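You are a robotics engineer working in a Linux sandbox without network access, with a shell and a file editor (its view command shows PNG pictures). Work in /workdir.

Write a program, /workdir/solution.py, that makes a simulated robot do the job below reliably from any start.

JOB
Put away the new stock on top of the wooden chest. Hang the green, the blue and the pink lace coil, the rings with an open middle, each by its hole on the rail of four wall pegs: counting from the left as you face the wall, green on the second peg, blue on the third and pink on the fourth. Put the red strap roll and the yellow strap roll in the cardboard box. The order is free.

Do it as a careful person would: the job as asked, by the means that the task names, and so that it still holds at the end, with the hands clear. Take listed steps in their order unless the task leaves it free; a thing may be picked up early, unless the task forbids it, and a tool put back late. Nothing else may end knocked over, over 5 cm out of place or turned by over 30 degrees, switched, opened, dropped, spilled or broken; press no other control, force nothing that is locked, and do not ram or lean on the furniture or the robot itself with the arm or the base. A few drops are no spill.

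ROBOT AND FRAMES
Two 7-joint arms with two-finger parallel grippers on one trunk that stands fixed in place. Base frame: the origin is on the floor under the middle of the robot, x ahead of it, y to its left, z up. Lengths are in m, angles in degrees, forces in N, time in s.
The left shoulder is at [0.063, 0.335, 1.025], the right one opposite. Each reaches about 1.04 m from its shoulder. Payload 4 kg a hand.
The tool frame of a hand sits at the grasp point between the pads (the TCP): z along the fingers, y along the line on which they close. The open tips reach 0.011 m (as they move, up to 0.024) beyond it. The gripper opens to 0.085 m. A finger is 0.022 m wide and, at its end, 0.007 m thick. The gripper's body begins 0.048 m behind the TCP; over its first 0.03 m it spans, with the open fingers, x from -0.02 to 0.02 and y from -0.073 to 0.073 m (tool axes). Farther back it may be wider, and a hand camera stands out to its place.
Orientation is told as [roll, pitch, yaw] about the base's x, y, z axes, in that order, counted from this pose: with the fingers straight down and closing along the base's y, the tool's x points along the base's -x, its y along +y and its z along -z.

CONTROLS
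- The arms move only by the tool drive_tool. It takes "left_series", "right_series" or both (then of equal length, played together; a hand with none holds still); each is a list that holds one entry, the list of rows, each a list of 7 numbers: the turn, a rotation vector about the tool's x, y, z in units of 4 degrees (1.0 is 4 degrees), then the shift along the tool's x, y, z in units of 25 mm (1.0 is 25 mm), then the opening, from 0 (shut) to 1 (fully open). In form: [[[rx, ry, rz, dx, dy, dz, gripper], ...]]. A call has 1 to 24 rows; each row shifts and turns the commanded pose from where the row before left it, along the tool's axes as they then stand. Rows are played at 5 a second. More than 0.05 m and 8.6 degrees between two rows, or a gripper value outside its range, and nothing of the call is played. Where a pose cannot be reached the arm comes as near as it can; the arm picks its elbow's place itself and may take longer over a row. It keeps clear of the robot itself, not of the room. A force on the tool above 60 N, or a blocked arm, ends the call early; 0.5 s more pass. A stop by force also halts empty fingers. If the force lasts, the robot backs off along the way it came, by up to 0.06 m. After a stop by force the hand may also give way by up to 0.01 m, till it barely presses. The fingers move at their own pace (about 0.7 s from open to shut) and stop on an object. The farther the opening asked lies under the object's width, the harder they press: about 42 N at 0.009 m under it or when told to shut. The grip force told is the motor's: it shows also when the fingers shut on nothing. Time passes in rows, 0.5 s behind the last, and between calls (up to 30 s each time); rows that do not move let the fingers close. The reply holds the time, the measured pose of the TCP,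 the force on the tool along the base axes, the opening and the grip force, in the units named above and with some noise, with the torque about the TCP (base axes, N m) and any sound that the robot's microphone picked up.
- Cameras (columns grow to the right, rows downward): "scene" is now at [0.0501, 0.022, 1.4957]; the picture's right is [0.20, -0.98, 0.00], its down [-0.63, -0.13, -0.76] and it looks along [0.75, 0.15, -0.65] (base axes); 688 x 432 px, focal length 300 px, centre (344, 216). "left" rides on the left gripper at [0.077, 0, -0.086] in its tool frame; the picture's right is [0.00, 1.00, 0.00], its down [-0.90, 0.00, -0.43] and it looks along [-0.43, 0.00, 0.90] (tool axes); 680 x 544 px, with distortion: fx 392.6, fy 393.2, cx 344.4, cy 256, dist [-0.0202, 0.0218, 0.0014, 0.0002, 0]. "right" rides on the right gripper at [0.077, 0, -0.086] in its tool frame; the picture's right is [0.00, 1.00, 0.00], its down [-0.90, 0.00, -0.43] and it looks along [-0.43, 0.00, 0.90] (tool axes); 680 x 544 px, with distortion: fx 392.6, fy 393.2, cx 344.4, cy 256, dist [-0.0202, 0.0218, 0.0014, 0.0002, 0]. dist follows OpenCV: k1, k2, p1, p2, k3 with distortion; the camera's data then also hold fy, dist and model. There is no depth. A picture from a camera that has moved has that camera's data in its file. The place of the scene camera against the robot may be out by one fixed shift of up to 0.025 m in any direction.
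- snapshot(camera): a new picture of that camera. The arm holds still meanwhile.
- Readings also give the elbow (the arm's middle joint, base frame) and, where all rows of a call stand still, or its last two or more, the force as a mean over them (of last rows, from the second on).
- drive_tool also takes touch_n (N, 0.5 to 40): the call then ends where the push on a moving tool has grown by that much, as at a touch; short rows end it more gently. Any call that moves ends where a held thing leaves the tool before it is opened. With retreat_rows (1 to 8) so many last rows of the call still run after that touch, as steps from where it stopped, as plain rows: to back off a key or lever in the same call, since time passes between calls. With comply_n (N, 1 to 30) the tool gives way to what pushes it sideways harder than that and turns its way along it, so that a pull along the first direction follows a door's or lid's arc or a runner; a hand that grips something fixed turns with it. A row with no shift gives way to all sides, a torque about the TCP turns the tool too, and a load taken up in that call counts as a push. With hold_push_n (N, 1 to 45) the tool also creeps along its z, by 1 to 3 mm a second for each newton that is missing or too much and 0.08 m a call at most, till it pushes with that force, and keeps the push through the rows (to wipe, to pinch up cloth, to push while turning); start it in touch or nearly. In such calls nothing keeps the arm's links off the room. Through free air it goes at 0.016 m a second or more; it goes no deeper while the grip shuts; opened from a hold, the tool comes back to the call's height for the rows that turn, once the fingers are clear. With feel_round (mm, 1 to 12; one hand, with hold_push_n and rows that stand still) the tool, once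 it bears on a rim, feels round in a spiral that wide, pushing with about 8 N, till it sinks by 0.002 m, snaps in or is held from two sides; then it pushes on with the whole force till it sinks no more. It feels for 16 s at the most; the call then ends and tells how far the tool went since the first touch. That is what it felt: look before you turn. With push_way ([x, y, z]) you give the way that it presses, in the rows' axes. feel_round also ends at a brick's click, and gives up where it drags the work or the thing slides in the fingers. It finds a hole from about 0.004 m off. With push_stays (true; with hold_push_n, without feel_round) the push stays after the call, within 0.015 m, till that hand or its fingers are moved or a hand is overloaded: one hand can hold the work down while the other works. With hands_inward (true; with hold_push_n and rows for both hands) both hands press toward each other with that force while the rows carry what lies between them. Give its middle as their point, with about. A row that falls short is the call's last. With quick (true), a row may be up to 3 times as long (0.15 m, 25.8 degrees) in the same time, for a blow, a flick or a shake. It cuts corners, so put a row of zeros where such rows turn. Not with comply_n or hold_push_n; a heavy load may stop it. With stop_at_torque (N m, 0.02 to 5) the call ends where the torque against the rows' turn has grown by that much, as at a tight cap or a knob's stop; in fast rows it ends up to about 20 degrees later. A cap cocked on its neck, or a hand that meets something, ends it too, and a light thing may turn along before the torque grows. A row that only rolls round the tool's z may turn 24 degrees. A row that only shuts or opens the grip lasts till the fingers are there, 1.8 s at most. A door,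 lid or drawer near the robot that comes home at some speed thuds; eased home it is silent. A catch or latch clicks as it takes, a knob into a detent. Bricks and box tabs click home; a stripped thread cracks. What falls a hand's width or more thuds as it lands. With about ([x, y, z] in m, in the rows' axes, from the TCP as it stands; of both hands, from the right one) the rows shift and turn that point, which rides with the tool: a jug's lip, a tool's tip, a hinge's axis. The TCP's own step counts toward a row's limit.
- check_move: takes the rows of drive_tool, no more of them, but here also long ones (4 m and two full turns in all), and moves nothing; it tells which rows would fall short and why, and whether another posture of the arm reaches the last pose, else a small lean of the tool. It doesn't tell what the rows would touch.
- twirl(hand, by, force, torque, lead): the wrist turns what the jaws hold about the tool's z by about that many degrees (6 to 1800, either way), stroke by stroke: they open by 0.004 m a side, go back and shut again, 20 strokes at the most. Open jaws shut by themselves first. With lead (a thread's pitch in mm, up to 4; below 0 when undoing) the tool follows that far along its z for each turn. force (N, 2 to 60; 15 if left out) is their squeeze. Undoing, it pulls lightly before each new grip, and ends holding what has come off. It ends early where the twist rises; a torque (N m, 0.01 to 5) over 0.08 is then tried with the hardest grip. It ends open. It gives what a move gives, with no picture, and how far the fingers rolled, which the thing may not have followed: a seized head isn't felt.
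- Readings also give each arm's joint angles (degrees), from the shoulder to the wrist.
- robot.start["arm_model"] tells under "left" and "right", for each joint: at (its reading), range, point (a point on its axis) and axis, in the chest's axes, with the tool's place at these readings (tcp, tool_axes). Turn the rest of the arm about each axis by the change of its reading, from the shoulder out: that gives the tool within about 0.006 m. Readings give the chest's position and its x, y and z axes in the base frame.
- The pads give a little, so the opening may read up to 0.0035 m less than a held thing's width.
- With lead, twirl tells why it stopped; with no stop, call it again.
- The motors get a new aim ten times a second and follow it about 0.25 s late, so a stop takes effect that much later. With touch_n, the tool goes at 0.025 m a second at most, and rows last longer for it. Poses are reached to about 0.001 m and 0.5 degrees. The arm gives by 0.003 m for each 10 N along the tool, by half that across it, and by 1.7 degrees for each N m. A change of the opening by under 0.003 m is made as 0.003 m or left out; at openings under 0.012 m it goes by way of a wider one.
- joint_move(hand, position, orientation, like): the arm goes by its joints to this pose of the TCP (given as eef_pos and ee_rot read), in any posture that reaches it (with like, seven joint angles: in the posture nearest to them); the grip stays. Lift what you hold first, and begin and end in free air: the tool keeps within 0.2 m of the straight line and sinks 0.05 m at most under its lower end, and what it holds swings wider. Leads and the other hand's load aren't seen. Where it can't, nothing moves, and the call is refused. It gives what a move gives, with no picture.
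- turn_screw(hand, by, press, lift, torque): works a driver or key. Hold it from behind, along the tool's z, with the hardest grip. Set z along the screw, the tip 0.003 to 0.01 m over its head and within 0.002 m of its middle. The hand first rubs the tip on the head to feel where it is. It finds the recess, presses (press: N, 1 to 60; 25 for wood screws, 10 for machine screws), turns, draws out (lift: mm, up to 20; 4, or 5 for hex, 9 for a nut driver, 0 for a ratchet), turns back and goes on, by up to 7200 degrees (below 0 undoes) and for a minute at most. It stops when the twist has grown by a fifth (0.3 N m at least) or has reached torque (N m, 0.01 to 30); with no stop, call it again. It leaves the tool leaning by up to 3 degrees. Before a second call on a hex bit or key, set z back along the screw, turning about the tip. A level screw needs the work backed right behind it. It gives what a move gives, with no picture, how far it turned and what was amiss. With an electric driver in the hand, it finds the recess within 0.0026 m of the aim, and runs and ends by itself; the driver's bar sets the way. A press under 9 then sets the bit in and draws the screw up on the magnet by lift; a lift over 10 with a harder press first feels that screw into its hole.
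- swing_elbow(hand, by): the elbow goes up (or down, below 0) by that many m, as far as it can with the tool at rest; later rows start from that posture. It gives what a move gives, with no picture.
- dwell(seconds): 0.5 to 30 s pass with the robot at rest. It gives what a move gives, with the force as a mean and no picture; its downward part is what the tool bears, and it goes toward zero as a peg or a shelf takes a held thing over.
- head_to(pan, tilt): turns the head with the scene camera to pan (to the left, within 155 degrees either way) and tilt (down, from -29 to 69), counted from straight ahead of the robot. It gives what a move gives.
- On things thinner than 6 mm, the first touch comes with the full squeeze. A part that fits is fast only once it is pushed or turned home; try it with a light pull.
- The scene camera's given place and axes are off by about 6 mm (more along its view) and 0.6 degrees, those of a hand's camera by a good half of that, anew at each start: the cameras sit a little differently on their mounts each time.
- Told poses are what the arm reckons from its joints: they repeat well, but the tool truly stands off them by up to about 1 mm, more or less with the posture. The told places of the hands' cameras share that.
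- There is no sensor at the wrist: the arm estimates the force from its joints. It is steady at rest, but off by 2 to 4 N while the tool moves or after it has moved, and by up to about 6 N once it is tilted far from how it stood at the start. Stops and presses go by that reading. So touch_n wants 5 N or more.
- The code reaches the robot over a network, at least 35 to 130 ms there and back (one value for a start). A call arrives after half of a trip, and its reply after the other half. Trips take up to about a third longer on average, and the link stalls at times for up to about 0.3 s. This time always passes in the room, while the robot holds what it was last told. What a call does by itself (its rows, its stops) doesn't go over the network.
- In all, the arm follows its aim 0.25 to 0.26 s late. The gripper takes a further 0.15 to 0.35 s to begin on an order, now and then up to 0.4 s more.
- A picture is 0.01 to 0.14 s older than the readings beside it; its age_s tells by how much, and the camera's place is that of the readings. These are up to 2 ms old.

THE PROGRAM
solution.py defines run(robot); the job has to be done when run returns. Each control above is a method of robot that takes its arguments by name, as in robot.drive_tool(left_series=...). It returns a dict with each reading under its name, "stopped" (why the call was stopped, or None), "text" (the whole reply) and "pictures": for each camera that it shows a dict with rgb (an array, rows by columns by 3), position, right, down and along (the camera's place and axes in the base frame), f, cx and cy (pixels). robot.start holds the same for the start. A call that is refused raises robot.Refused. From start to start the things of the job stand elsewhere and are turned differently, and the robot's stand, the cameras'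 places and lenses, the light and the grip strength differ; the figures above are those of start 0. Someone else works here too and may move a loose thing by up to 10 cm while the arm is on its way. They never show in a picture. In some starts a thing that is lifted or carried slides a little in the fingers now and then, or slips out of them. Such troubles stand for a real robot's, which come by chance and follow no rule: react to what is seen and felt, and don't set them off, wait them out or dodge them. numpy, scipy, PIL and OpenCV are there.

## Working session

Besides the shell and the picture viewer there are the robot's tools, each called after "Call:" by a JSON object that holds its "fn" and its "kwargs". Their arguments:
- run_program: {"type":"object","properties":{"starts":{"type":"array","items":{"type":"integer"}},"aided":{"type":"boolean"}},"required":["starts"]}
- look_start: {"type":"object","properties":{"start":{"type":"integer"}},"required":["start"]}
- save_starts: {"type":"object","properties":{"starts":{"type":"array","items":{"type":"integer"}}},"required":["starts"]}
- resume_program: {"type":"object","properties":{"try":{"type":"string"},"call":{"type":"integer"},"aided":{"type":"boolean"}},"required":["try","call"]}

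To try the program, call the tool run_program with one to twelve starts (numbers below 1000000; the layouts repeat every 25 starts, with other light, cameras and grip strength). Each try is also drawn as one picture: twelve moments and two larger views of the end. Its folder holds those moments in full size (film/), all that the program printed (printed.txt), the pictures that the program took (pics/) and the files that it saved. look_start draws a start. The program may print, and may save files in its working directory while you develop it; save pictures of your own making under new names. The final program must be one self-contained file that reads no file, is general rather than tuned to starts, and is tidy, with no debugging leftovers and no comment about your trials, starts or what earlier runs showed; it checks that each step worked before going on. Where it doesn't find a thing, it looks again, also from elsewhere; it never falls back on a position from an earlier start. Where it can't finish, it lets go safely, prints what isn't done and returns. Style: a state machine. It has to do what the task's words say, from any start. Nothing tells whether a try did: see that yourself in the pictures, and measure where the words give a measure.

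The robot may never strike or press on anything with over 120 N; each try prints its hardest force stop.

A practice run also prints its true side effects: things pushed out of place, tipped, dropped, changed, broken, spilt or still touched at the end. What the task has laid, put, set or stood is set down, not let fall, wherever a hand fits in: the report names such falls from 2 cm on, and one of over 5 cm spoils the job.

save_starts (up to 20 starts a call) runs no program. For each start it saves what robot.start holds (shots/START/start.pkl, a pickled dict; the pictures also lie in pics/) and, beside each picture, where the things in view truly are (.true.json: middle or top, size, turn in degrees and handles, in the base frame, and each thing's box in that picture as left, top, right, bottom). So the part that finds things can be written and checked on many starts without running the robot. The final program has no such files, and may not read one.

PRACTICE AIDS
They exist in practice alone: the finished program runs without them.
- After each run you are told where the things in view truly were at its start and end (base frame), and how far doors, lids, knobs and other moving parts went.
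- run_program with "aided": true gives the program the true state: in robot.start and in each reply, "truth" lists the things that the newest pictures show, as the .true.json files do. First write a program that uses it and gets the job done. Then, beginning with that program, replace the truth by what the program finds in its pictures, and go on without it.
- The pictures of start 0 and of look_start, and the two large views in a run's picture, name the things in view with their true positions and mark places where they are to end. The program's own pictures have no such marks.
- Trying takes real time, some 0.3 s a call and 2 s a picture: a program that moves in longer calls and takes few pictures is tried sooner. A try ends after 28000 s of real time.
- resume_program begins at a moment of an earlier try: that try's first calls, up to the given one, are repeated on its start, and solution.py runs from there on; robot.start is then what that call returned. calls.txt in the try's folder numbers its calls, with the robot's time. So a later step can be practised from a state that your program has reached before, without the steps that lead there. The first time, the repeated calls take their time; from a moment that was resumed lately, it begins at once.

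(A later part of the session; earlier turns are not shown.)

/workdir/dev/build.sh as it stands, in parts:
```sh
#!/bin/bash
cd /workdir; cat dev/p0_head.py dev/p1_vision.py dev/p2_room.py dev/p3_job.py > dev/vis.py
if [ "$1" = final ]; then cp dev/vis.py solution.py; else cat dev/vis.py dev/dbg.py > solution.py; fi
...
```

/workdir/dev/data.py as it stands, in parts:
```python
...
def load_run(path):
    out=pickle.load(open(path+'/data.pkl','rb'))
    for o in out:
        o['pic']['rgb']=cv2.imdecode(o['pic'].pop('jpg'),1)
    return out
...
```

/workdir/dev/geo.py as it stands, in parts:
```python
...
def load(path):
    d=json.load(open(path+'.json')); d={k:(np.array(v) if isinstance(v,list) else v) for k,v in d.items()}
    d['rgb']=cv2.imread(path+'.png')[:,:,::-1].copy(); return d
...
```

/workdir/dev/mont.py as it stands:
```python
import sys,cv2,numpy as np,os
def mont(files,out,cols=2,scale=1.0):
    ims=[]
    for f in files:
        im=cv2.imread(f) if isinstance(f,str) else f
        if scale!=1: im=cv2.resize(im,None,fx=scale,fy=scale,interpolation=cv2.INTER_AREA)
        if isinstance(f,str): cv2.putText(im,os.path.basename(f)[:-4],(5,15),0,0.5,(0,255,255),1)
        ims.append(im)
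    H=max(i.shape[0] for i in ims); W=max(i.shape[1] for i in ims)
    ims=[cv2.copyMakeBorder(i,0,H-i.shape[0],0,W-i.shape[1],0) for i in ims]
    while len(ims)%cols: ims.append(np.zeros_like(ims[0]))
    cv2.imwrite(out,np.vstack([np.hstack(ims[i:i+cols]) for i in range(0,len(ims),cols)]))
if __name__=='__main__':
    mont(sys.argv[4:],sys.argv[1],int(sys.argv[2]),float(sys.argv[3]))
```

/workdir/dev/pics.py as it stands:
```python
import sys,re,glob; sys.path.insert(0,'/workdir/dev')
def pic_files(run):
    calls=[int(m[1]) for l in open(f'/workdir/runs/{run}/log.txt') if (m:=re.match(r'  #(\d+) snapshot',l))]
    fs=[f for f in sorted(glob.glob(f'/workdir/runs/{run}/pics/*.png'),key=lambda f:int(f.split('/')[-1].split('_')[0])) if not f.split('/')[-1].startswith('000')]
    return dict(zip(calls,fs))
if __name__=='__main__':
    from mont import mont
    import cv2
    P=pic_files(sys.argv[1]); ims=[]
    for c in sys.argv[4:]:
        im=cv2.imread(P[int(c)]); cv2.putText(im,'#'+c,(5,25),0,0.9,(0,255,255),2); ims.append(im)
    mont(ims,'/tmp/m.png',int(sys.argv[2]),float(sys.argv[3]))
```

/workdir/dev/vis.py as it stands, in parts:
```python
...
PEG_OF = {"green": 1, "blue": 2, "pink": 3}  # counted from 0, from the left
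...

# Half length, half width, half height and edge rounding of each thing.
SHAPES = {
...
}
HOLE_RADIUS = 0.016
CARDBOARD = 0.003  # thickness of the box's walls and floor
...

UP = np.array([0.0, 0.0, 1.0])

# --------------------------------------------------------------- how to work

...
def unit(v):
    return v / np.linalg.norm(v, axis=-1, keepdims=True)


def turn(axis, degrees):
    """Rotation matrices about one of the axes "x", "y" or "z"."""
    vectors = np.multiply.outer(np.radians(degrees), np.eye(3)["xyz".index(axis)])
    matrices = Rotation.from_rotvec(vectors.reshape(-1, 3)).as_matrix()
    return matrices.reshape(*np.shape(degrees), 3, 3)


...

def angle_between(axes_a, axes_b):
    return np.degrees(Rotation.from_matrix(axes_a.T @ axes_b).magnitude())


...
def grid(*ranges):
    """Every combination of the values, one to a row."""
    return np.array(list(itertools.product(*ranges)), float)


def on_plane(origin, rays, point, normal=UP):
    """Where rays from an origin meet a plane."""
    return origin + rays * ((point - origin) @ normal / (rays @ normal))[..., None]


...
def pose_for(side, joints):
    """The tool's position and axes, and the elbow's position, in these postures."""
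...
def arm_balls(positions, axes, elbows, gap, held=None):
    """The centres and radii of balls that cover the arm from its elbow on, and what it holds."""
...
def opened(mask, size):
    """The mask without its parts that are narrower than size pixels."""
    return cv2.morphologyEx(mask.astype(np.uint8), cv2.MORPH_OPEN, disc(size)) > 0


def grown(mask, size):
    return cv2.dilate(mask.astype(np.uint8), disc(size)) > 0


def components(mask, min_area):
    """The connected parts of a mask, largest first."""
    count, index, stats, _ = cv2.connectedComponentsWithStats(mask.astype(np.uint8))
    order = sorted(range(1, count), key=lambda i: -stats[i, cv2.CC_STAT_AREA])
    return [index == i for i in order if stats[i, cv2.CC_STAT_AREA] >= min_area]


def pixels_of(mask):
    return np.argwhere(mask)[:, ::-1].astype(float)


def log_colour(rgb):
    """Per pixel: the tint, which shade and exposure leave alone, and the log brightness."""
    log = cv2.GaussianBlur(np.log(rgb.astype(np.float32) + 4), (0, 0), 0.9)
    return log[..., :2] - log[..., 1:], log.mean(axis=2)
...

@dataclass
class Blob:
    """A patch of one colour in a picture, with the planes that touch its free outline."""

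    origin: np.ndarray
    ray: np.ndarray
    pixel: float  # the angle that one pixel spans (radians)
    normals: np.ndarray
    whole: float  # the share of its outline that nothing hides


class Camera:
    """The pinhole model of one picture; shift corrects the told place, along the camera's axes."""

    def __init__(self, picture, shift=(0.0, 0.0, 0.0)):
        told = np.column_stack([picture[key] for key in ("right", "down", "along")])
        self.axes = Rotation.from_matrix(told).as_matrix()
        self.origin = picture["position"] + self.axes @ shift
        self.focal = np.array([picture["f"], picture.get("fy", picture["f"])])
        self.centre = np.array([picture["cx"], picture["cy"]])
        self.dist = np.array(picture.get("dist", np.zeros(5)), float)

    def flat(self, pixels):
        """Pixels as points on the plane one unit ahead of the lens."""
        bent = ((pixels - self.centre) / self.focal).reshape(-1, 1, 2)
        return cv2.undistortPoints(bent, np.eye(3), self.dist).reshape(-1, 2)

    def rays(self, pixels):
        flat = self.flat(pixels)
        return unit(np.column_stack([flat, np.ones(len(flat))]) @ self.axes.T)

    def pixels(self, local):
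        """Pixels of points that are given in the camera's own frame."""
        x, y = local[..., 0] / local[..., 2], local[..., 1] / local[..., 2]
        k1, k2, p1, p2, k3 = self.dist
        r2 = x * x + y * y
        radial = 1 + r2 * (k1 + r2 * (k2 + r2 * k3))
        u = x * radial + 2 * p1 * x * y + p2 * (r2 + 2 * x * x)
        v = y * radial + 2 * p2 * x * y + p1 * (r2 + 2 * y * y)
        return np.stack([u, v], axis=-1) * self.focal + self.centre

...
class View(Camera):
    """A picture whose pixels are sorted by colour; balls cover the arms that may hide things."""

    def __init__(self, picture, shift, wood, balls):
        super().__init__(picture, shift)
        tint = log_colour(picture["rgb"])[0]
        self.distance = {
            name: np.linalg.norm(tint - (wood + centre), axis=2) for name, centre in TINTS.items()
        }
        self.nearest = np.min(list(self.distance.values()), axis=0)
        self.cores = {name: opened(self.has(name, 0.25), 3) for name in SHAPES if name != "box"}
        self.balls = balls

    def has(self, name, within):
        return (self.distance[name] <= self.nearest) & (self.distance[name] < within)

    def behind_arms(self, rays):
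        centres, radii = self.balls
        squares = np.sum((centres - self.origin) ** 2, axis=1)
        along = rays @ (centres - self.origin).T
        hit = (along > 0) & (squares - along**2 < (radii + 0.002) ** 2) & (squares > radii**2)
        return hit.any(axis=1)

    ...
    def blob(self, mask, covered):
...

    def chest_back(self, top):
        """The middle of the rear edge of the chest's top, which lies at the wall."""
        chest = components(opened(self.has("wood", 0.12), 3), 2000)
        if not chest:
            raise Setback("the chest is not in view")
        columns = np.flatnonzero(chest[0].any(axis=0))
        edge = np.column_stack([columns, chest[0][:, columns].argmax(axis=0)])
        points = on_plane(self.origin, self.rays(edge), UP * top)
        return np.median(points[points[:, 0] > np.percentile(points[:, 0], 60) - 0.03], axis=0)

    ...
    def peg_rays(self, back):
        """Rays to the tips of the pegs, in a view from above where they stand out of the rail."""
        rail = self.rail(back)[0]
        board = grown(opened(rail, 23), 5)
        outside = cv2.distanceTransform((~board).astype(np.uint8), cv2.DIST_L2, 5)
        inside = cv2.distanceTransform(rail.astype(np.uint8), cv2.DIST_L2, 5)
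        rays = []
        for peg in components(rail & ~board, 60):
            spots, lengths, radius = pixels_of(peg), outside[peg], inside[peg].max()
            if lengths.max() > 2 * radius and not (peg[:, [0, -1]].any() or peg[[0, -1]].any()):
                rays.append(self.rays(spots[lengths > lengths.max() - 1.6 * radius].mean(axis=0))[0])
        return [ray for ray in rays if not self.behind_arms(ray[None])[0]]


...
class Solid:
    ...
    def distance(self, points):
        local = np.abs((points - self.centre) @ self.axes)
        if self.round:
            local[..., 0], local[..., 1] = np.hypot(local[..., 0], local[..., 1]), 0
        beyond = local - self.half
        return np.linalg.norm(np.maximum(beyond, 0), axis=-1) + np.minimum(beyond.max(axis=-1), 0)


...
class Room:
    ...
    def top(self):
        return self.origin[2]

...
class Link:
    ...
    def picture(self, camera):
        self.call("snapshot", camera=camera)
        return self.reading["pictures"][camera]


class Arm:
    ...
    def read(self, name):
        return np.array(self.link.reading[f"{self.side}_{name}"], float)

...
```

View /tmp/m.png

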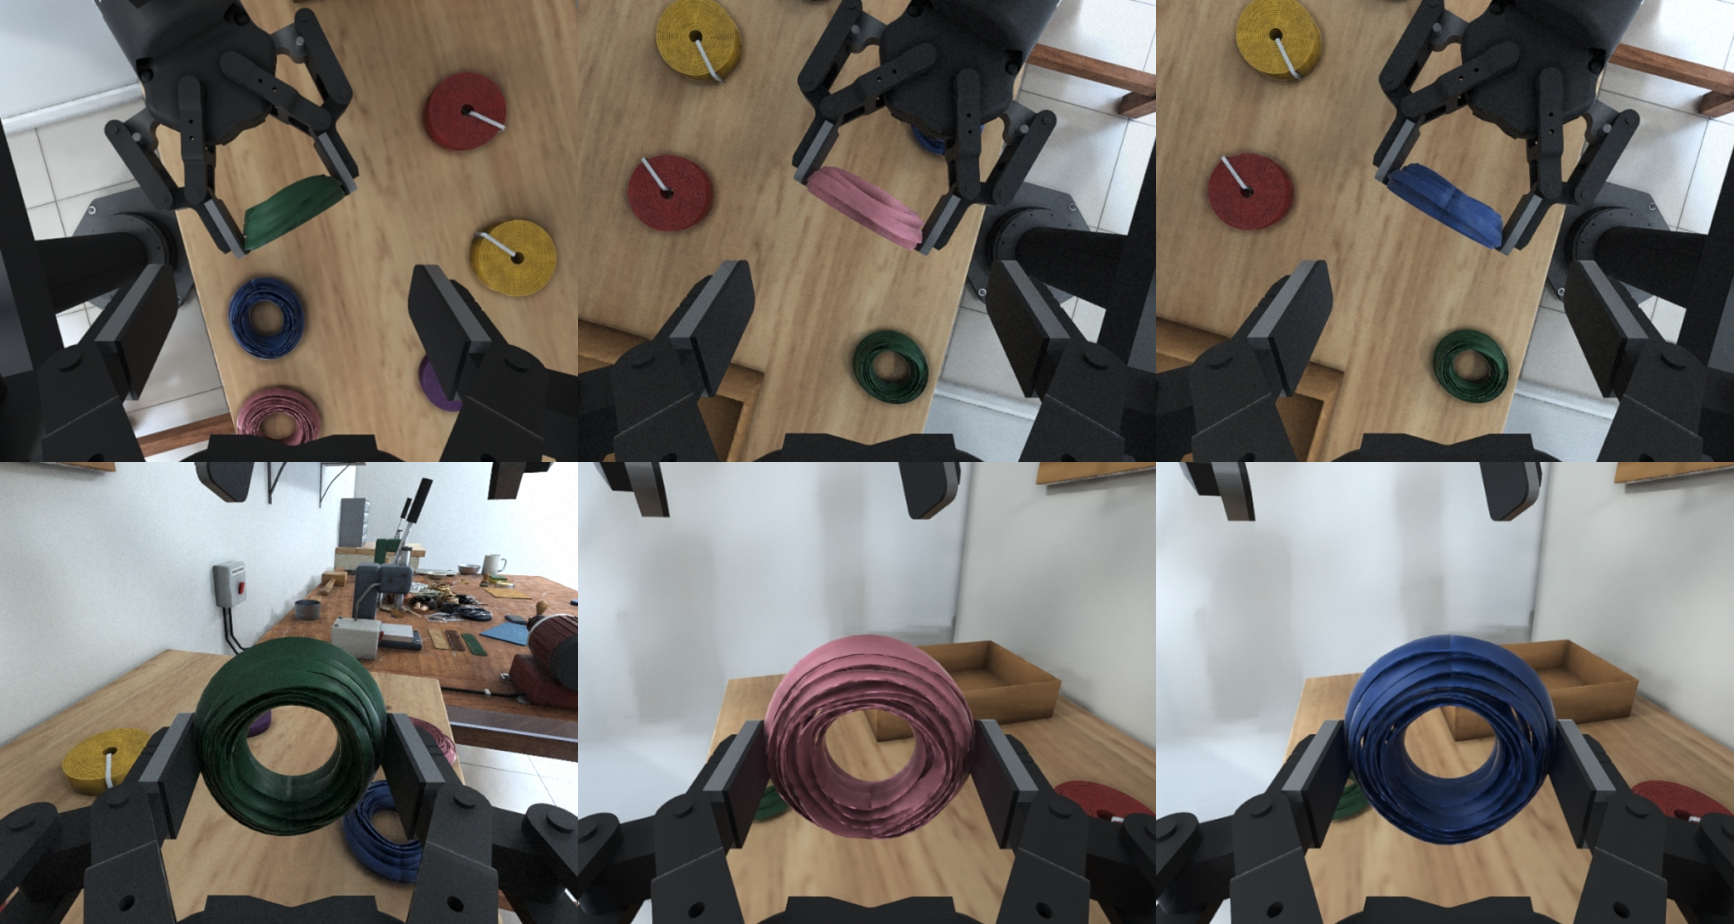

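```bash
cd /workdir/dev; python3 -c "
import cv2,glob,numpy as np
from mont import mont
fs=sorted(f for f in glob.glob('../runs/012_start4/pics/*.png') if '/000' not in f)
out=[]
for i,(cx,cy,a) in zip((0,2,4),((345,250,-32),(338,243,31),(340,242,31))):
    im=cv2.imread(fs[i]); M=cv2.getRotationMatrix2D((cx,cy),a,6.0); M[:,2]+=np.array([600-cx,200-cy])
    o=cv2.warpAffine(im,M,(1200,380),flags=cv2.INTER_CUBIC); out.append((255*(o/255.)**0.6).astype(np.uint8))
mont(out,'/tmp/m.png',1,1)
"
```

```text
(no output)
```

View /tmp/m.png

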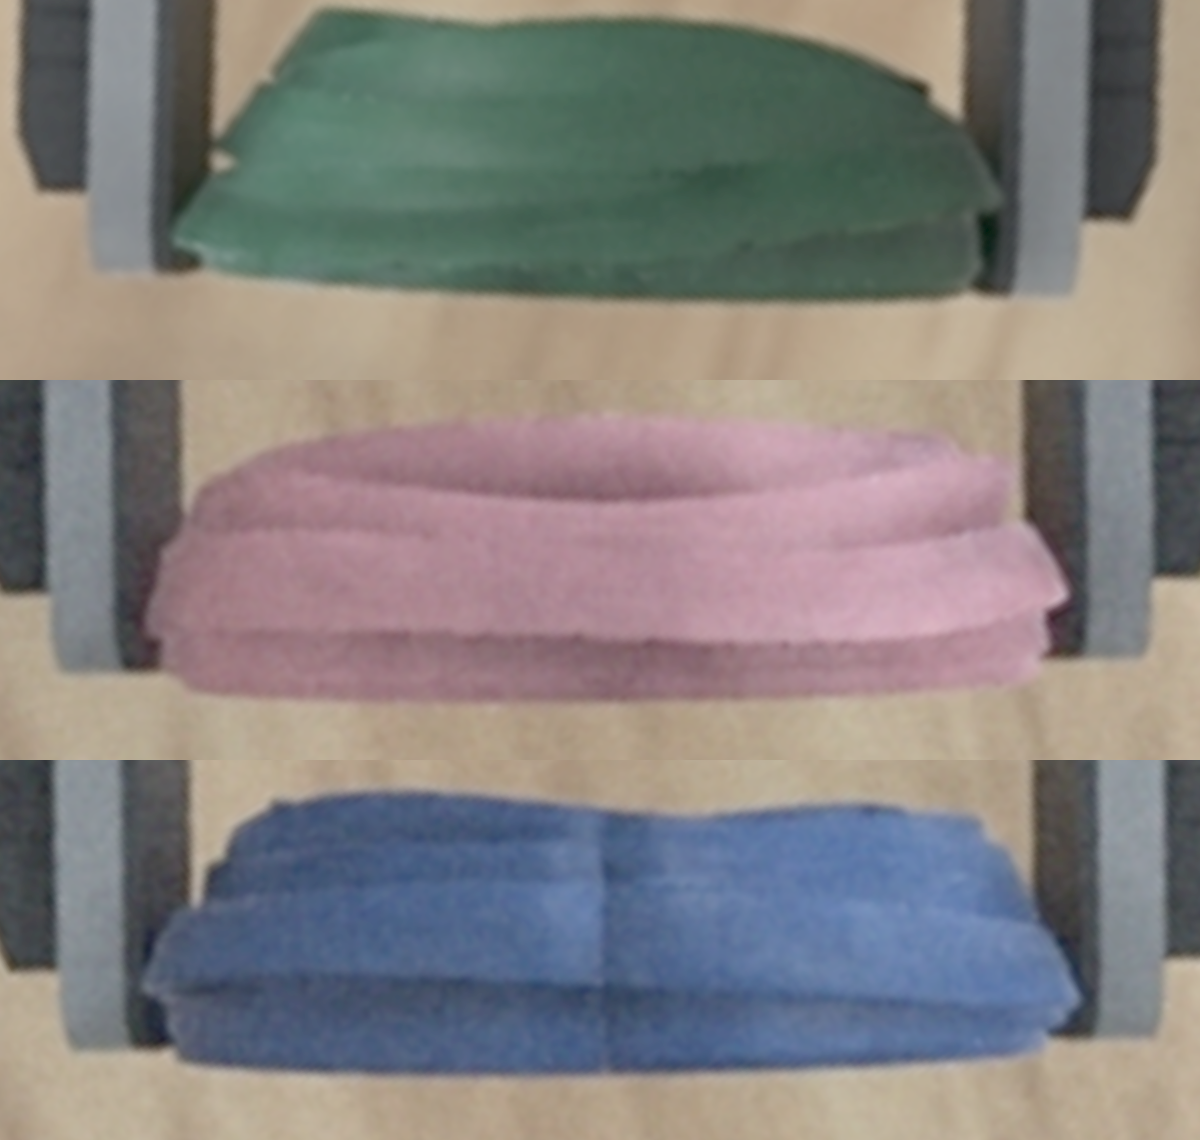

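```bash
cd /workdir/dev; cat geo.py | head -30; cat data.py; cat t_vis.py
```

```text
import numpy as np,cv2,json
def load(path):
    d=json.load(open(path+'.json')); d={k:(np.array(v) if isinstance(v,list) else v) for k,v in d.items()}
    d['rgb']=cv2.imread(path+'.png')[:,:,::-1].copy(); return d
def K(d): return np.array([[d['f'],0,d['cx']],[0,d.get('fy',d['f']),d['cy']],[0,0,1.]])
def ray(d,uv):
    uv=np.array(uv,float).reshape(-1,1,2)
    n=cv2.undistortPoints(uv,K(d),d.get('dist',np.zeros(5))).reshape(-1,2)
    r=n[:,:1]*d['right']+n[:,1:]*d['down']+d['along']
    return r/np.linalg.norm(r,axis=1,keepdims=True)
def proj(d,P):
    P=np.array(P,float).reshape(-1,3)-d['position']
    c=np.stack([P@d['right'],P@d['down'],P@d['along']],1)
    return cv2.projectPoints(c,np.zeros(3),np.zeros(3),K(d),d.get('dist',np.zeros(5)))[0].reshape(-1,2)
def tri(obs):
    A=np.zeros((3,3));b=np.zeros(3)
    for d,uv in obs:
        r=ray(d,uv)[0];M=np.eye(3)-np.outer(r,r);A+=M;b+=M@d['position']
    p=np.linalg.solve(A,b); return p,[np.round(proj(d,p)[0]-uv,1) for d,uv in obs]
def onz(d,uv,z,ax=2):
    r=ray(d,uv); return d['position']+r*((z-d['position'][ax])/r[:,ax])[:,None]
import pickle,glob,cv2,numpy as np
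def load_run(path):
    out=pickle.load(open(path+'/data.pkl','rb'))
    for o in out:
        o['pic']['rgb']=cv2.imdecode(o['pic'].pop('jpg'),1)
    return out
def all_runs(): return {i:load_run(f'/workdir/runs/008_start{i}') for i in range(12)}
def truth_of(run):
    T=[o for o in run if o['tag']=='head'][0]['truth']; out={}
    rolls=[]
    for t in T:
        if t['name']=='lace coil': out[{0.077:'green',0.084:'blue',0.085:'pink'}[t['size'][0]]]=t
        elif t['name']=='wide strap roll': rolls.append(t)
        elif t['name']=='order box': out['box']=t
        elif 'peg' in t['name']: out[t['name'].split()[0]]=t
    out['red'],out['yellow']=rolls
    for o in run:
        for t in o['truth']:
            if t['name']=='narrow strap roll': out['purple']=t
    return out
import sys,pickle,time; sys.path.insert(0,'/workdir/dev')
from data import *; from vis import *; from mont import mont
np.set_printoptions(precision=1,suppress=True,linewidth=200)
D=all_runs(); E={}; CAL={}
def balls(o):
    if o['cam']=='scene':
        b=[arm_balls(*pose_for(h,joints_for(h,np.array([0.33,0.33*s,1.1]),hand_axes(0,10))),0.085) for h,s in SIDES.items()]
        return np.concatenate([x[0] for x in b]),np.concatenate([x[1] for x in b])
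    c=Camera(o['pic']); A=c.axes@CAMERA_AXES.T; p=c.origin-A@CAMERA_IN_TOOL
    return arm_balls(p,A,p-0.6*A[:,2],0.085)
def view(o,cal): return View(o['pic'],cal[1][o['cam']],cal[0][o['cam']],balls(o))
if __name__=='__main__':
  for i,run in D.items():
    T=truth_of(run); wood={};shift={'scene':np.zeros(3)}
    for o in run:
        if o['tag'] in('over','head'): wood[o['cam']]=wood_tint(o['pic']['rgb'])
        if o['tag']=='over': shift[o['cam']]=finger_shift(o['pic'])
    CAL[i]=cal=(wood,shift)
    ov=[view(o,cal) for o in run if o['tag']=='over']; ho=[o for o in run if o['tag']=='head'][0]; hv=view(ho,cal)
    C={}
    for name in STOCK+('purple',):
        bl=[[b for b in v.blobs(name) if b.whole>0.8] for v in ov]
        if all(bl):
            c=crossing([b[0].origin for b in bl],[b[0].ray for b in bl],0.006)
            if c is not None: C[name]=c
    tops=[c[2]-SHAPES[n][2] for n,c in C.items()]; top=np.median(tops)
    P=[];R=[]
    for name in STOCK+('purple',):
        f=[lying(name,b,top) for v in ov for b in v.blobs(name)[:1] if b.whole>0.8]
        if not f: continue
        c=best_fit(f).centre; b=min(hv.blobs(name),key=lambda b:np.linalg.norm(np.cross(c-b.origin,b.ray)))
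        P.append(c);R.append(b.ray)
    shift['scene']=(crossing(P,R,0.008)-hv.origin)@hv.axes; hv=view(ho,cal)
    back=hv.chest_back(top); rail=hv.rail(back)[1]; pg=np.array(T['second']['top'])
    print(i,'top',(np.array(tops)-0.86)*1e3,'head',shift['scene']*1e3,'back',(back-[pg[0]+0.065,pg[1]-0.08,0.86])*1e3,'rail',(rail-[pg[0]+0.065,pg[1]-0.08,1.155])*1e3)
    obs=[(v.origin,r) for o in run if o['tag']=='peg' for v in [view(o,cal)] for r in v.peg_rays(back)]
    ys=np.array([on_plane(o,r,back-[PEG_REACH,0,0],np.eye(3)[0])[1] for o,r in obs]); order=np.argsort(-ys)
    groups=np.split(order,np.flatnonzero(np.diff(ys[order])<-0.04)+1)
    tips=[crossing([obs[k][0] for k in g],[obs[k][1] for k in g],0.004) for g in groups]
    print('    ',[len(g) for g in groups],*[None if t is None else (t-[pg[0]+0.065,pg[1]+0.16-0.16*k,1.163])*1e3 for k,t in enumerate(tips)])
    for o in run:
        if o['tag']=='peg': continue
        v=view(o,cal)
        for name in SHAPES:
            if name not in T: continue
            c=np.array(T[name]['centre'])
            bl=[b for b in v.blobs(name) if np.linalg.norm(np.cross(c-b.origin,b.ray))<(0.04 if name!='box' else 0.08)]
            if not bl or bl[0].whole<0.6: 
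                if o['tag']=='head': print('   missing',i,name,[b.whole for b in bl])
                continue
            th=lying(name,bl[0],0.86)
            e=th.centre-c; yaw=np.degrees(np.arctan2(th.axes[1,0],th.axes[0,0]))
            ey=(yaw-T[name]['yaw']+90)%180-90 if name in PEG_OF or name=='box' else 0
            r=unit(v.axes[:,0]*[1,1,0]); f=np.cross(UP,r)
            E.setdefault((o['tag'].split()[0],name),[]).append([e@f*1e3,e@r*1e3,ey,th.misfit*1e3])
  for k,v in sorted(E.items()):
    v=np.array(v); print(k,len(v),'mean',v.mean(0),'sd',v.std(0),'max',np.abs(v).max(0))
  pickle.dump(CAL,open('/workdir/dev/cal.pkl','wb'))
```

```bash
cd /workdir/dev; cat > replay.py <<'EOF'
import sys,re,glob,pickle,json,ast; sys.path.insert(0,'/workdir/dev')
import numpy as np, cv2, geo
from pics import pic_files
import vis
def contexts(run):
    """call -> dict(cam, pic, arms{side:(pos,axes,q,gap)})"""
    P=pic_files(run); arms={}; out={}
    job=pickle.load(open(sorted(glob.glob(f'/workdir/runs/{run}/job_*.pkl'))[-1],'rb'))
    for l in open(f'/workdir/runs/{run}/log.txt'):
        m=re.match(r'  #(\d+) [\d.]+ \w+ ([lr]) p (\[.*?\]) rpy (\[.*?\]) q (\[.*?\]) F \[.*?\] gap ([\d.]+)',l)
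        if m:
            A=vis.Rotation.from_euler('xyz',eval(m[4]),degrees=True).as_matrix()@np.diag([-1.,1,-1])
            arms[{'l':'left','r':'right'}[m[2]]]=(np.array(eval(m[3])),A,np.array(eval(m[5]),float),float(m[6]))
        m=re.match(r"  #(\d+) snapshot \{'camera': '(\w+)'",l)
        if m and int(m[1]) in P: out[int(m[1])]=dict(cam=m[2],file=P[int(m[1])][:-4],arms=dict(arms),job=job)
    return out
def view(c):
    b=[vis.arm_balls(p,A,vis.pose_for(s,q)[2],g) for s,(p,A,q,g) in c['arms'].items()]
    pic=geo.load(c['file']); v=vis.View(pic,c['job']['shift'][c['cam']],c['job']['wood'][c['cam']],[np.concatenate(x) for x in zip(*b)]); v.rgb=pic['rgb']; return v
def project(v,P): return v.pixels((np.asarray(P)-v.origin)@v.axes)
EOF
cat > t_box.py <<'EOF'
from replay import *; from vis import *; from mont import mont
C=contexts('010_start4'); ims=[]
for n in (34,43,47,75,70,74):
    v=view(C[n]); im=v.rgb[:,:,::-1].copy()
    masks=components(opened(v.has('box',0.12),5),150)
    covered=np.any(list(v.cores.values()),axis=0); covered[[0,-1],:]=covered[:,[0,-1]]=True; covered=grown(covered,7)
    for k,m in enumerate(masks[:6]):
        cv2.drawContours(im,cv2.findContours(m.astype(np.uint8),cv2.RETR_LIST,1)[0],-1,(255,255,0),1)
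        hull=cv2.convexHull(pixels_of(m).astype(np.int32)).reshape(-1,2)
        free=~covered[hull[:,1],hull[:,0]]&~v.behind_arms(v.rays(hull))
        for p,f in zip(hull,free): cv2.circle(im,tuple(int(x) for x in p),3,(0,255,0) if f else (0,0,255),-1)
    cv2.putText(im,'#%d'%n,(5,25),0,0.9,(0,255,255),2); ims.append(im)
mont(ims,'/tmp/m.png',3,0.9)
EOF
python3 t_box.py
```

```text
(no output)
```

View /tmp/m.png

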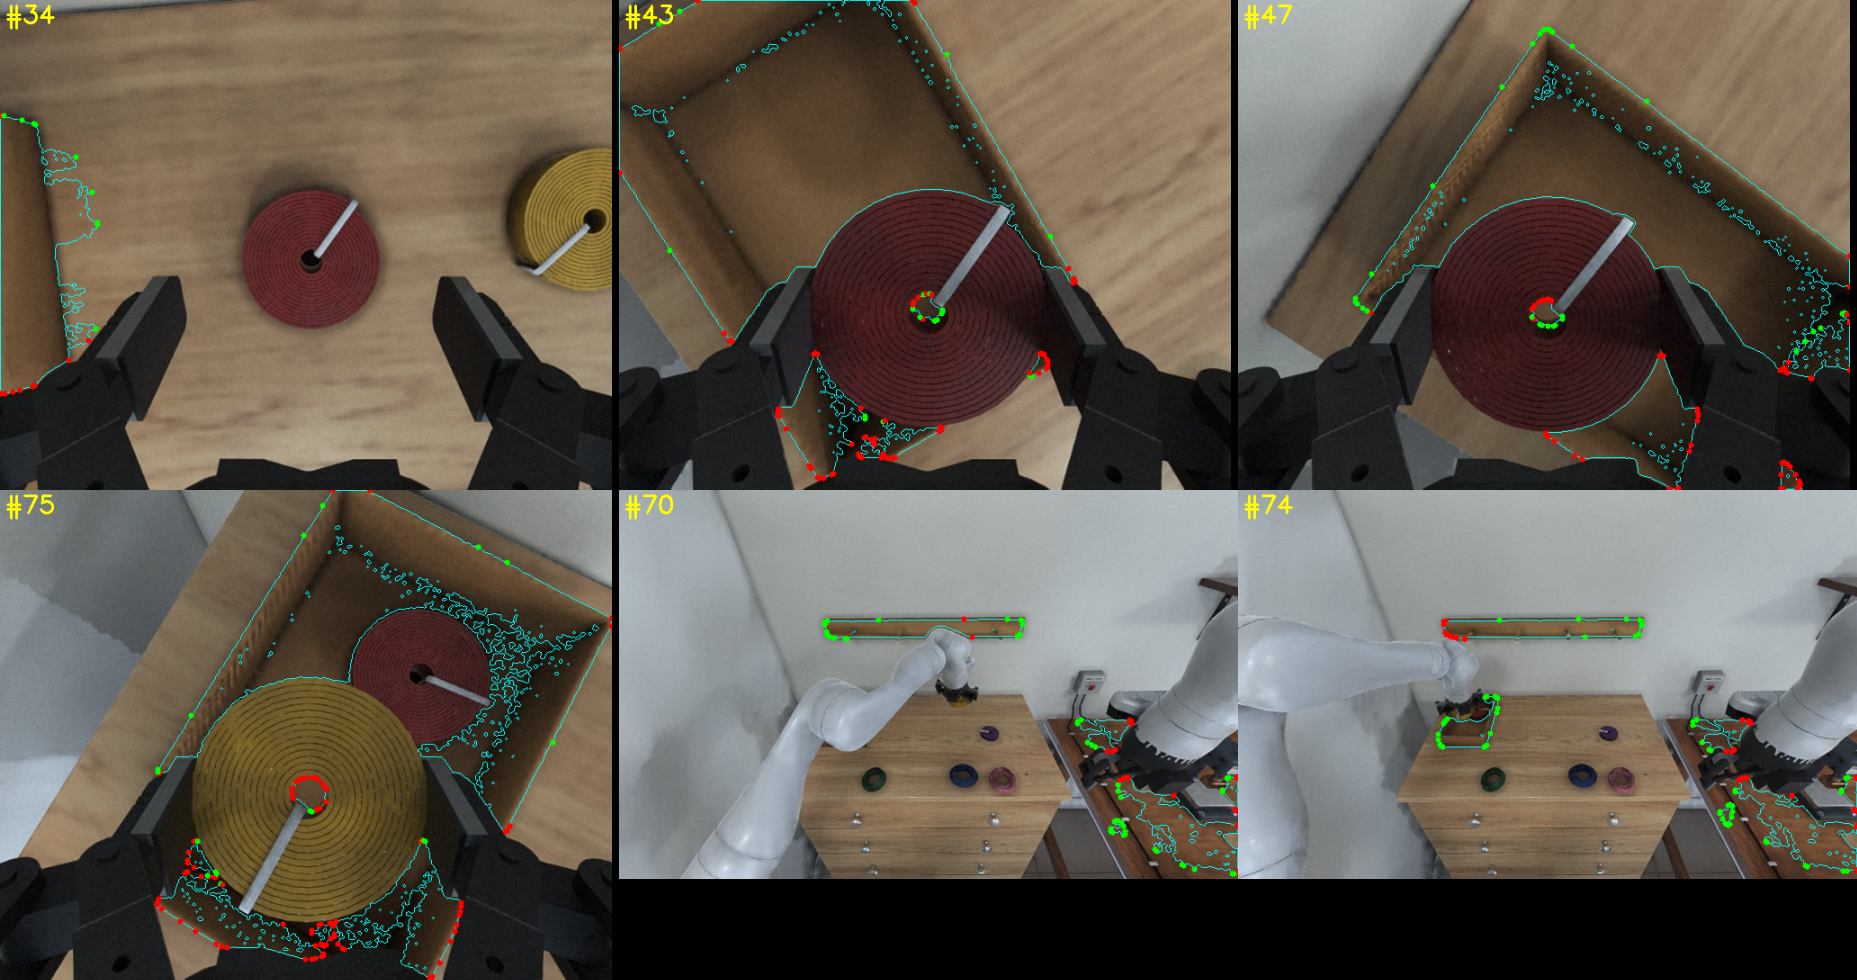

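```bash
cd /workdir/dev; mkdir -p old && cp p0_head.py p1_vision.py p2_room.py p3_job.py old/ && python3 - <<'EOF'
import re
def sub(path, old, new):
    s=open(path).read(); assert s.count(old)==1, (path, old, s.count(old)); open(path,'w').write(s.replace(old,new))
p='p0_head.py'
s=open(p).read()
a=s.index('# Half length, half width, half height and edge'); b=s.index('HOLE_RADIUS =')
s=s[:a]+'''# Half length, half width and half height of each thing.
SHAPES = {
    "green": (0.0385, 0.0345, 0.011),
    "blue": (0.0420, 0.0380, 0.011),
    "pink": (0.0425, 0.0380, 0.011),
    "red": (0.0375, 0.0375, 0.009),
    "yellow": (0.0375, 0.0375, 0.009),
    "purple": (0.0310, 0.0310, 0.006),
    "box": (0.1100, 0.0750, 0.025),
}
# A coil is a low cone, widest at a ridge this high over its underside.
RIDGE = 0.0055
# Its side: how far it lies inside the ridge, at heights from the underside to the top.
COIL_SIDE = np.array([(0.003, 0), (0, RIDGE), (0.007, 0.018), (0.013, 0.0215)])
'''+s[b:]
s=s.replace('''def angle_between(axes_a, axes_b):
    return np.degrees(Rotation.from_matrix(axes_a.T @ axes_b).magnitude())
''','''def turn_between(axes_a, axes_b):
    """The rotation vectors that lead from the first axes to the second, in the first."""
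    return Rotation.from_matrix(np.swapaxes(axes_a, -1, -2) @ axes_b).as_rotvec(degrees=True)


def angle_between(axes_a, axes_b):
    return np.linalg.norm(turn_between(axes_a, axes_b), axis=-1)
''')
open(p,'w').write(s)

p='p1_vision.py'
s=open(p).read()
a=s.index('@dataclass\nclass Blob'); b=s.index('class Camera')
s=s[:a]+'''@dataclass
class Blob:
    """A patch of one colour in a picture, with the part of its outline that nothing hides."""

    origin: np.ndarray
    ray: np.ndarray
    pixel: float  # the angle that one pixel spans (radians)
    outline: np.ndarray  # for the box, rays along it; else the normals of planes that touch it
    whole: float  # that part's share


'''+s[b:]
a=s.index('    def behind_arms'); b=s.index('    def chest_back')
s=s[:a]+'''    def hidden(self, rays, screens=NO_BALLS):
        """Which rays run into an arm, or into one of these further balls."""
        balls = np.concatenate([self.arms, screens])
        centres, radii = balls[:, :3] - self.origin, balls[:, 3]
        squares, along = np.sum(centres**2, axis=1), rays @ centres.T
        hit = (along > 0) & (squares - along**2 < (radii + 0.002) ** 2) & (squares > radii**2)
        return hit.any(axis=1)

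    def blobs(self, name, screens=NO_BALLS):
        """The patches of a thing's colour, largest first."""
        covered = np.any([core for other, core in self.cores.items() if other != name], axis=0)
        covered[[0, -1], :] = covered[:, [0, -1]] = True
        covered = grown(covered, 7)
        if name == "box":
            masks = components(opened(self.has(name, 0.12), 5), 150)
            return [self.straight_blob(mask, covered) for mask in masks]
        plain = np.min([self.distance[other] for other in ("wood", "grey", "box")], axis=0)
        patches = components(grown(self.cores[name], 7), 90)
        masks = [patch & (self.distance[name] < plain) for patch in patches]
        return [self.round_blob(mask, covered, screens) for mask in masks]

    def straight_blob(self, mask, covered):
        border = cv2.polylines(np.zeros(mask.shape, np.uint8), [hull_of(mask)], True, 1)
        spots = pixels_of(border)[::3]
        rays = self.rays(spots)
        free = (grown(mask, 5) & ~covered)[spots[:, 1], spots[:, 0]] & ~self.hidden(rays)
        return Blob(self.origin, unit(rays.mean(axis=0)), self.pixel, rays[free], free.mean())

    def round_blob(self, mask, covered, screens):
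        hull, ways = hull_of(mask), compass(48)[:, :2]
        extents = self.flat(hull) @ ways.T
        spots = hull[extents.argmax(axis=0)]
        rays = self.rays(spots)
        free = ~covered[spots[:, 1], spots[:, 0]] & ~self.hidden(rays, screens)
        normals = unit(np.column_stack([ways, -extents.max(axis=0)]) @ self.axes.T)
        return Blob(self.origin, unit(rays.mean(axis=0)), self.pixel, normals[free], free.mean())

'''+s[b:]
s=s.replace('self.behind_arms(ray[None])','self.hidden(ray[None])')
s=s.replace('''    """A picture whose pixels are sorted by colour; balls cover the arms that may hide things."""

    def __init__(self, picture, shift, wood, balls):''','''    """A picture whose pixels are sorted by colour; arms are balls that may hide things."""

    def __init__(self, picture, shift, wood, arms):''').replace('        self.balls = balls\n','        self.arms = arms\n')
s=s.replace('''    """The connected parts of a mask, largest first."""''','''    """The largest connected parts of a mask, in order of size."""''').replace('for i in order if stats','for i in order[:8] if stats')
s=s.replace('''    return np.argwhere(mask)[:, ::-1].astype(float)
''','''    return np.argwhere(mask)[:, ::-1]


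def hull_of(mask):
    return cv2.convexHull(pixels_of(mask).astype(np.int32)).reshape(-1, 2)
''')
s=s.replace('''        self.dist = np.array(''','''        self.pixel = 1 / picture["f"]
        self.dist = np.array(''')
a=s.index('@dataclass\nclass Thing')
s=s[:a]+'''@dataclass
class Thing:
    """A thing of known shape at a pose; its z axis points from its underside to its top."""

    name: str
    centre: np.ndarray
    axes: np.ndarray
    misfit: float = 0.0  # the mean gap between its outline and that in the picture
    doubt: float = 0.0  # how far its told place may be out

    @property
    def half(self):
        return np.array(SHAPES[self.name])

    @property
    def lean(self):
        return np.degrees(np.arccos(min(1.0, abs(self.axes[2, 2]))))

    def local(self, points):
        return (points - self.centre) @ self.axes

    def in_tool(self, position, axes):
        return Thing(self.name, (self.centre - position) @ axes, axes.T @ self.axes)

    def in_base(self, position, axes):
        return Thing(self.name, position + axes @ self.centre, axes @ self.axes)

    def balls(self):
        """Balls (x, y, z, radius) along its rim."""
        if self.name == "box":
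            ways = compass(160)
            rim, radius = (ways / np.abs(ways).max(axis=1, keepdims=True) + UP) * self.half, 0.006
        else:
            rim, radius = compass(15) * (self.half - self.half[2]), self.half[2]
        return np.column_stack([self.centre + rim @ self.axes.T, np.full(len(rim), radius)])

    def extent(self, directions):
        """How far it reaches from its centre along unit directions."""
        length, width, height = self.half
        if self.name == "box":
            return np.abs(directions @ self.axes) @ self.half
        x, y, z = np.moveaxis(directions @ self.axes, -1, 0)[..., None]
        insets, levels = COIL_SIDE.T if self.name in PEG_OF else (0, np.array([0, 2 * height]))
        reach = np.hypot(x * (length - insets), y * (width - insets)) + z * (levels - height)
        return reach.max(axis=-1)

    def offset(self, other):
        """How far its outline lies from that of another pose of it."""
        ways = compass(24)
        shift = ways @ (self.centre - other.centre)
        return np.abs(shift + self.extent(ways) - other.extent(ways)).max()

    def overhang(self, blob):
        """How far it stands out beyond each part of a blob's outline."""
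        if self.name != "box":
            return blob.outline @ (self.centre - blob.origin) + self.extent(blob.outline)
        normals = unit(np.cross(blob.outline[:, None], self.axes.T))
        return (self.extent(normals) - np.abs(normals @ (self.centre - blob.origin))).min(axis=1)

    def fitted(self, blob, shifts, turns, frame=np.eye(3)):
        """The nearby pose whose outline best matches a blob's.

        shifts and turns tell by how much it may move along and about the axes of frame.
        """
        if len(blob.outline) < 10:
            return replace(self, misfit=np.inf)
        pixel = blob.pixel * np.linalg.norm(self.centre - blob.origin)
        scale = np.array([*shifts, *np.radians(turns), 0.5])  # the last is the blur, in pixels

        def moved(x):
            shift, rotation = (x * scale)[:6].reshape(2, 3) @ frame.T
            axes = Rotation.from_rotvec(rotation).as_matrix() @ self.axes
            return Thing(self.name, self.centre + shift, axes)

        def gaps(x):
            return moved(x).overhang(blob) - pixel * (1 + x[6] * scale[6])

        x = np.zeros(7)
        for noise in (0.03, 0.02, 0.01, 0.005, 0.003, 0.002, 0.0015, 0.0015, 0.0015):
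            gap = gaps(x)
            slopes = np.column_stack([(gaps(x + 1e-3 * step) - gap) / 1e-3 for step in np.eye(7)])
            weighted = slopes.T / (noise**2 + gap**2)
            covariance = np.linalg.inv(weighted @ slopes + np.eye(7))
            x = x - covariance @ (weighted @ gap + x)
        strain = 0.0002 * np.maximum(np.abs(x) - 2, 0).sum()
        misfit = np.minimum(np.abs(gaps(x)), 0.006).mean() + strain
        spread = np.linalg.norm((np.sqrt(covariance.diagonal()) * scale)[:2])
        return replace(moved(x), misfit=misfit, doubt=4 * pixel / blob.whole + spread)


def best_fit(things, last=None):
    """The pose that fits best; of those that fit alike, the one nearest to the last one known."""
    return min(things, key=lambda t: t.misfit + (min(t.offset(last) / 60, 0.0005) if last else 0))


def lying(name, blob, floor, last=None):
    """The pose of a thing that lies flat at the height floor and shows as this blob."""
    length, width, height = SHAPES[name]
    centre = on_plane(blob.origin, blob.ray, UP * (floor + height))
    yaws = [0] if length == width else range(0, 180, 45)
    flips = [0, 180] if name in PEG_OF else [0]
    guesses = [Thing(name, centre, turn("z", y) @ turn("x", flip)) for y, flip in grid(yaws, flips)]
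    guesses += [last] if last and name == "box" else []
    return best_fit([guess.fitted(blob, (0.05, 0.05, 0.001), (0, 0, 40)) for guess in guesses], last)


def propped(name, blob, floor):
    """The pose of a thing that leans on something, lies on something or stands on edge."""
    centre = on_plane(blob.origin, blob.ray, UP * (floor + 0.03))
    poses = [(0, 0), (0, 180), *grid((0, 90, 180, 270), (35, 145)), *grid(range(0, 360, 60), [90])]
    guesses = [Thing(name, centre, turn("z", way) @ turn("y", lean)) for way, lean in poses]
    return best_fit([guess.fitted(blob, (0.05, 0.05, 0.01), (30, 30, 40)) for guess in guesses])

'''
open(p,'w').write(s)
sub('p0_head.py','''def on_plane(''','''def compass(count):
    """Level unit vectors, evenly spread."""
    return turn("z", np.arange(count) * 360 / count)[:, :, 0]


def on_plane(''')
sub('p0_head.py','UP = np.array([0.0, 0.0, 1.0])\n','UP = np.array([0.0, 0.0, 1.0])\nNO_BALLS = np.empty((0, 4))\n')
EOF
cat p0_head.py p1_vision.py > vis.py; python3 -c "
import pickle; c=pickle.load(open('truecal.pkl','rb')); print(type(c), list(c)[:3], c[list(c)[0]])
from data import *
r=load_run('/workdir/runs/008_start4'); print([(o['tag'],o['cam']) for o in r])"
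```

```text
<class 'dict'> [(0, 'left'), (0, 'right'), (1, 'left')] [ 0.00278446  0.00411568  0.00545254 -0.00482779  0.00550452  0.00103569]
[('over', 'left'), ('over', 'right'), ('head', 'scene'), ('peg', 'left'), ('peg', 'left'), ('look lace coil', 'left'), ('look wide strap roll', 'left'), ('look order box', 'left'), ('peg', 'right'), ('peg', 'right'), ('look lace coil', 'right'), ('look lace coil', 'right'), ('look wide strap roll', 'right')]
```

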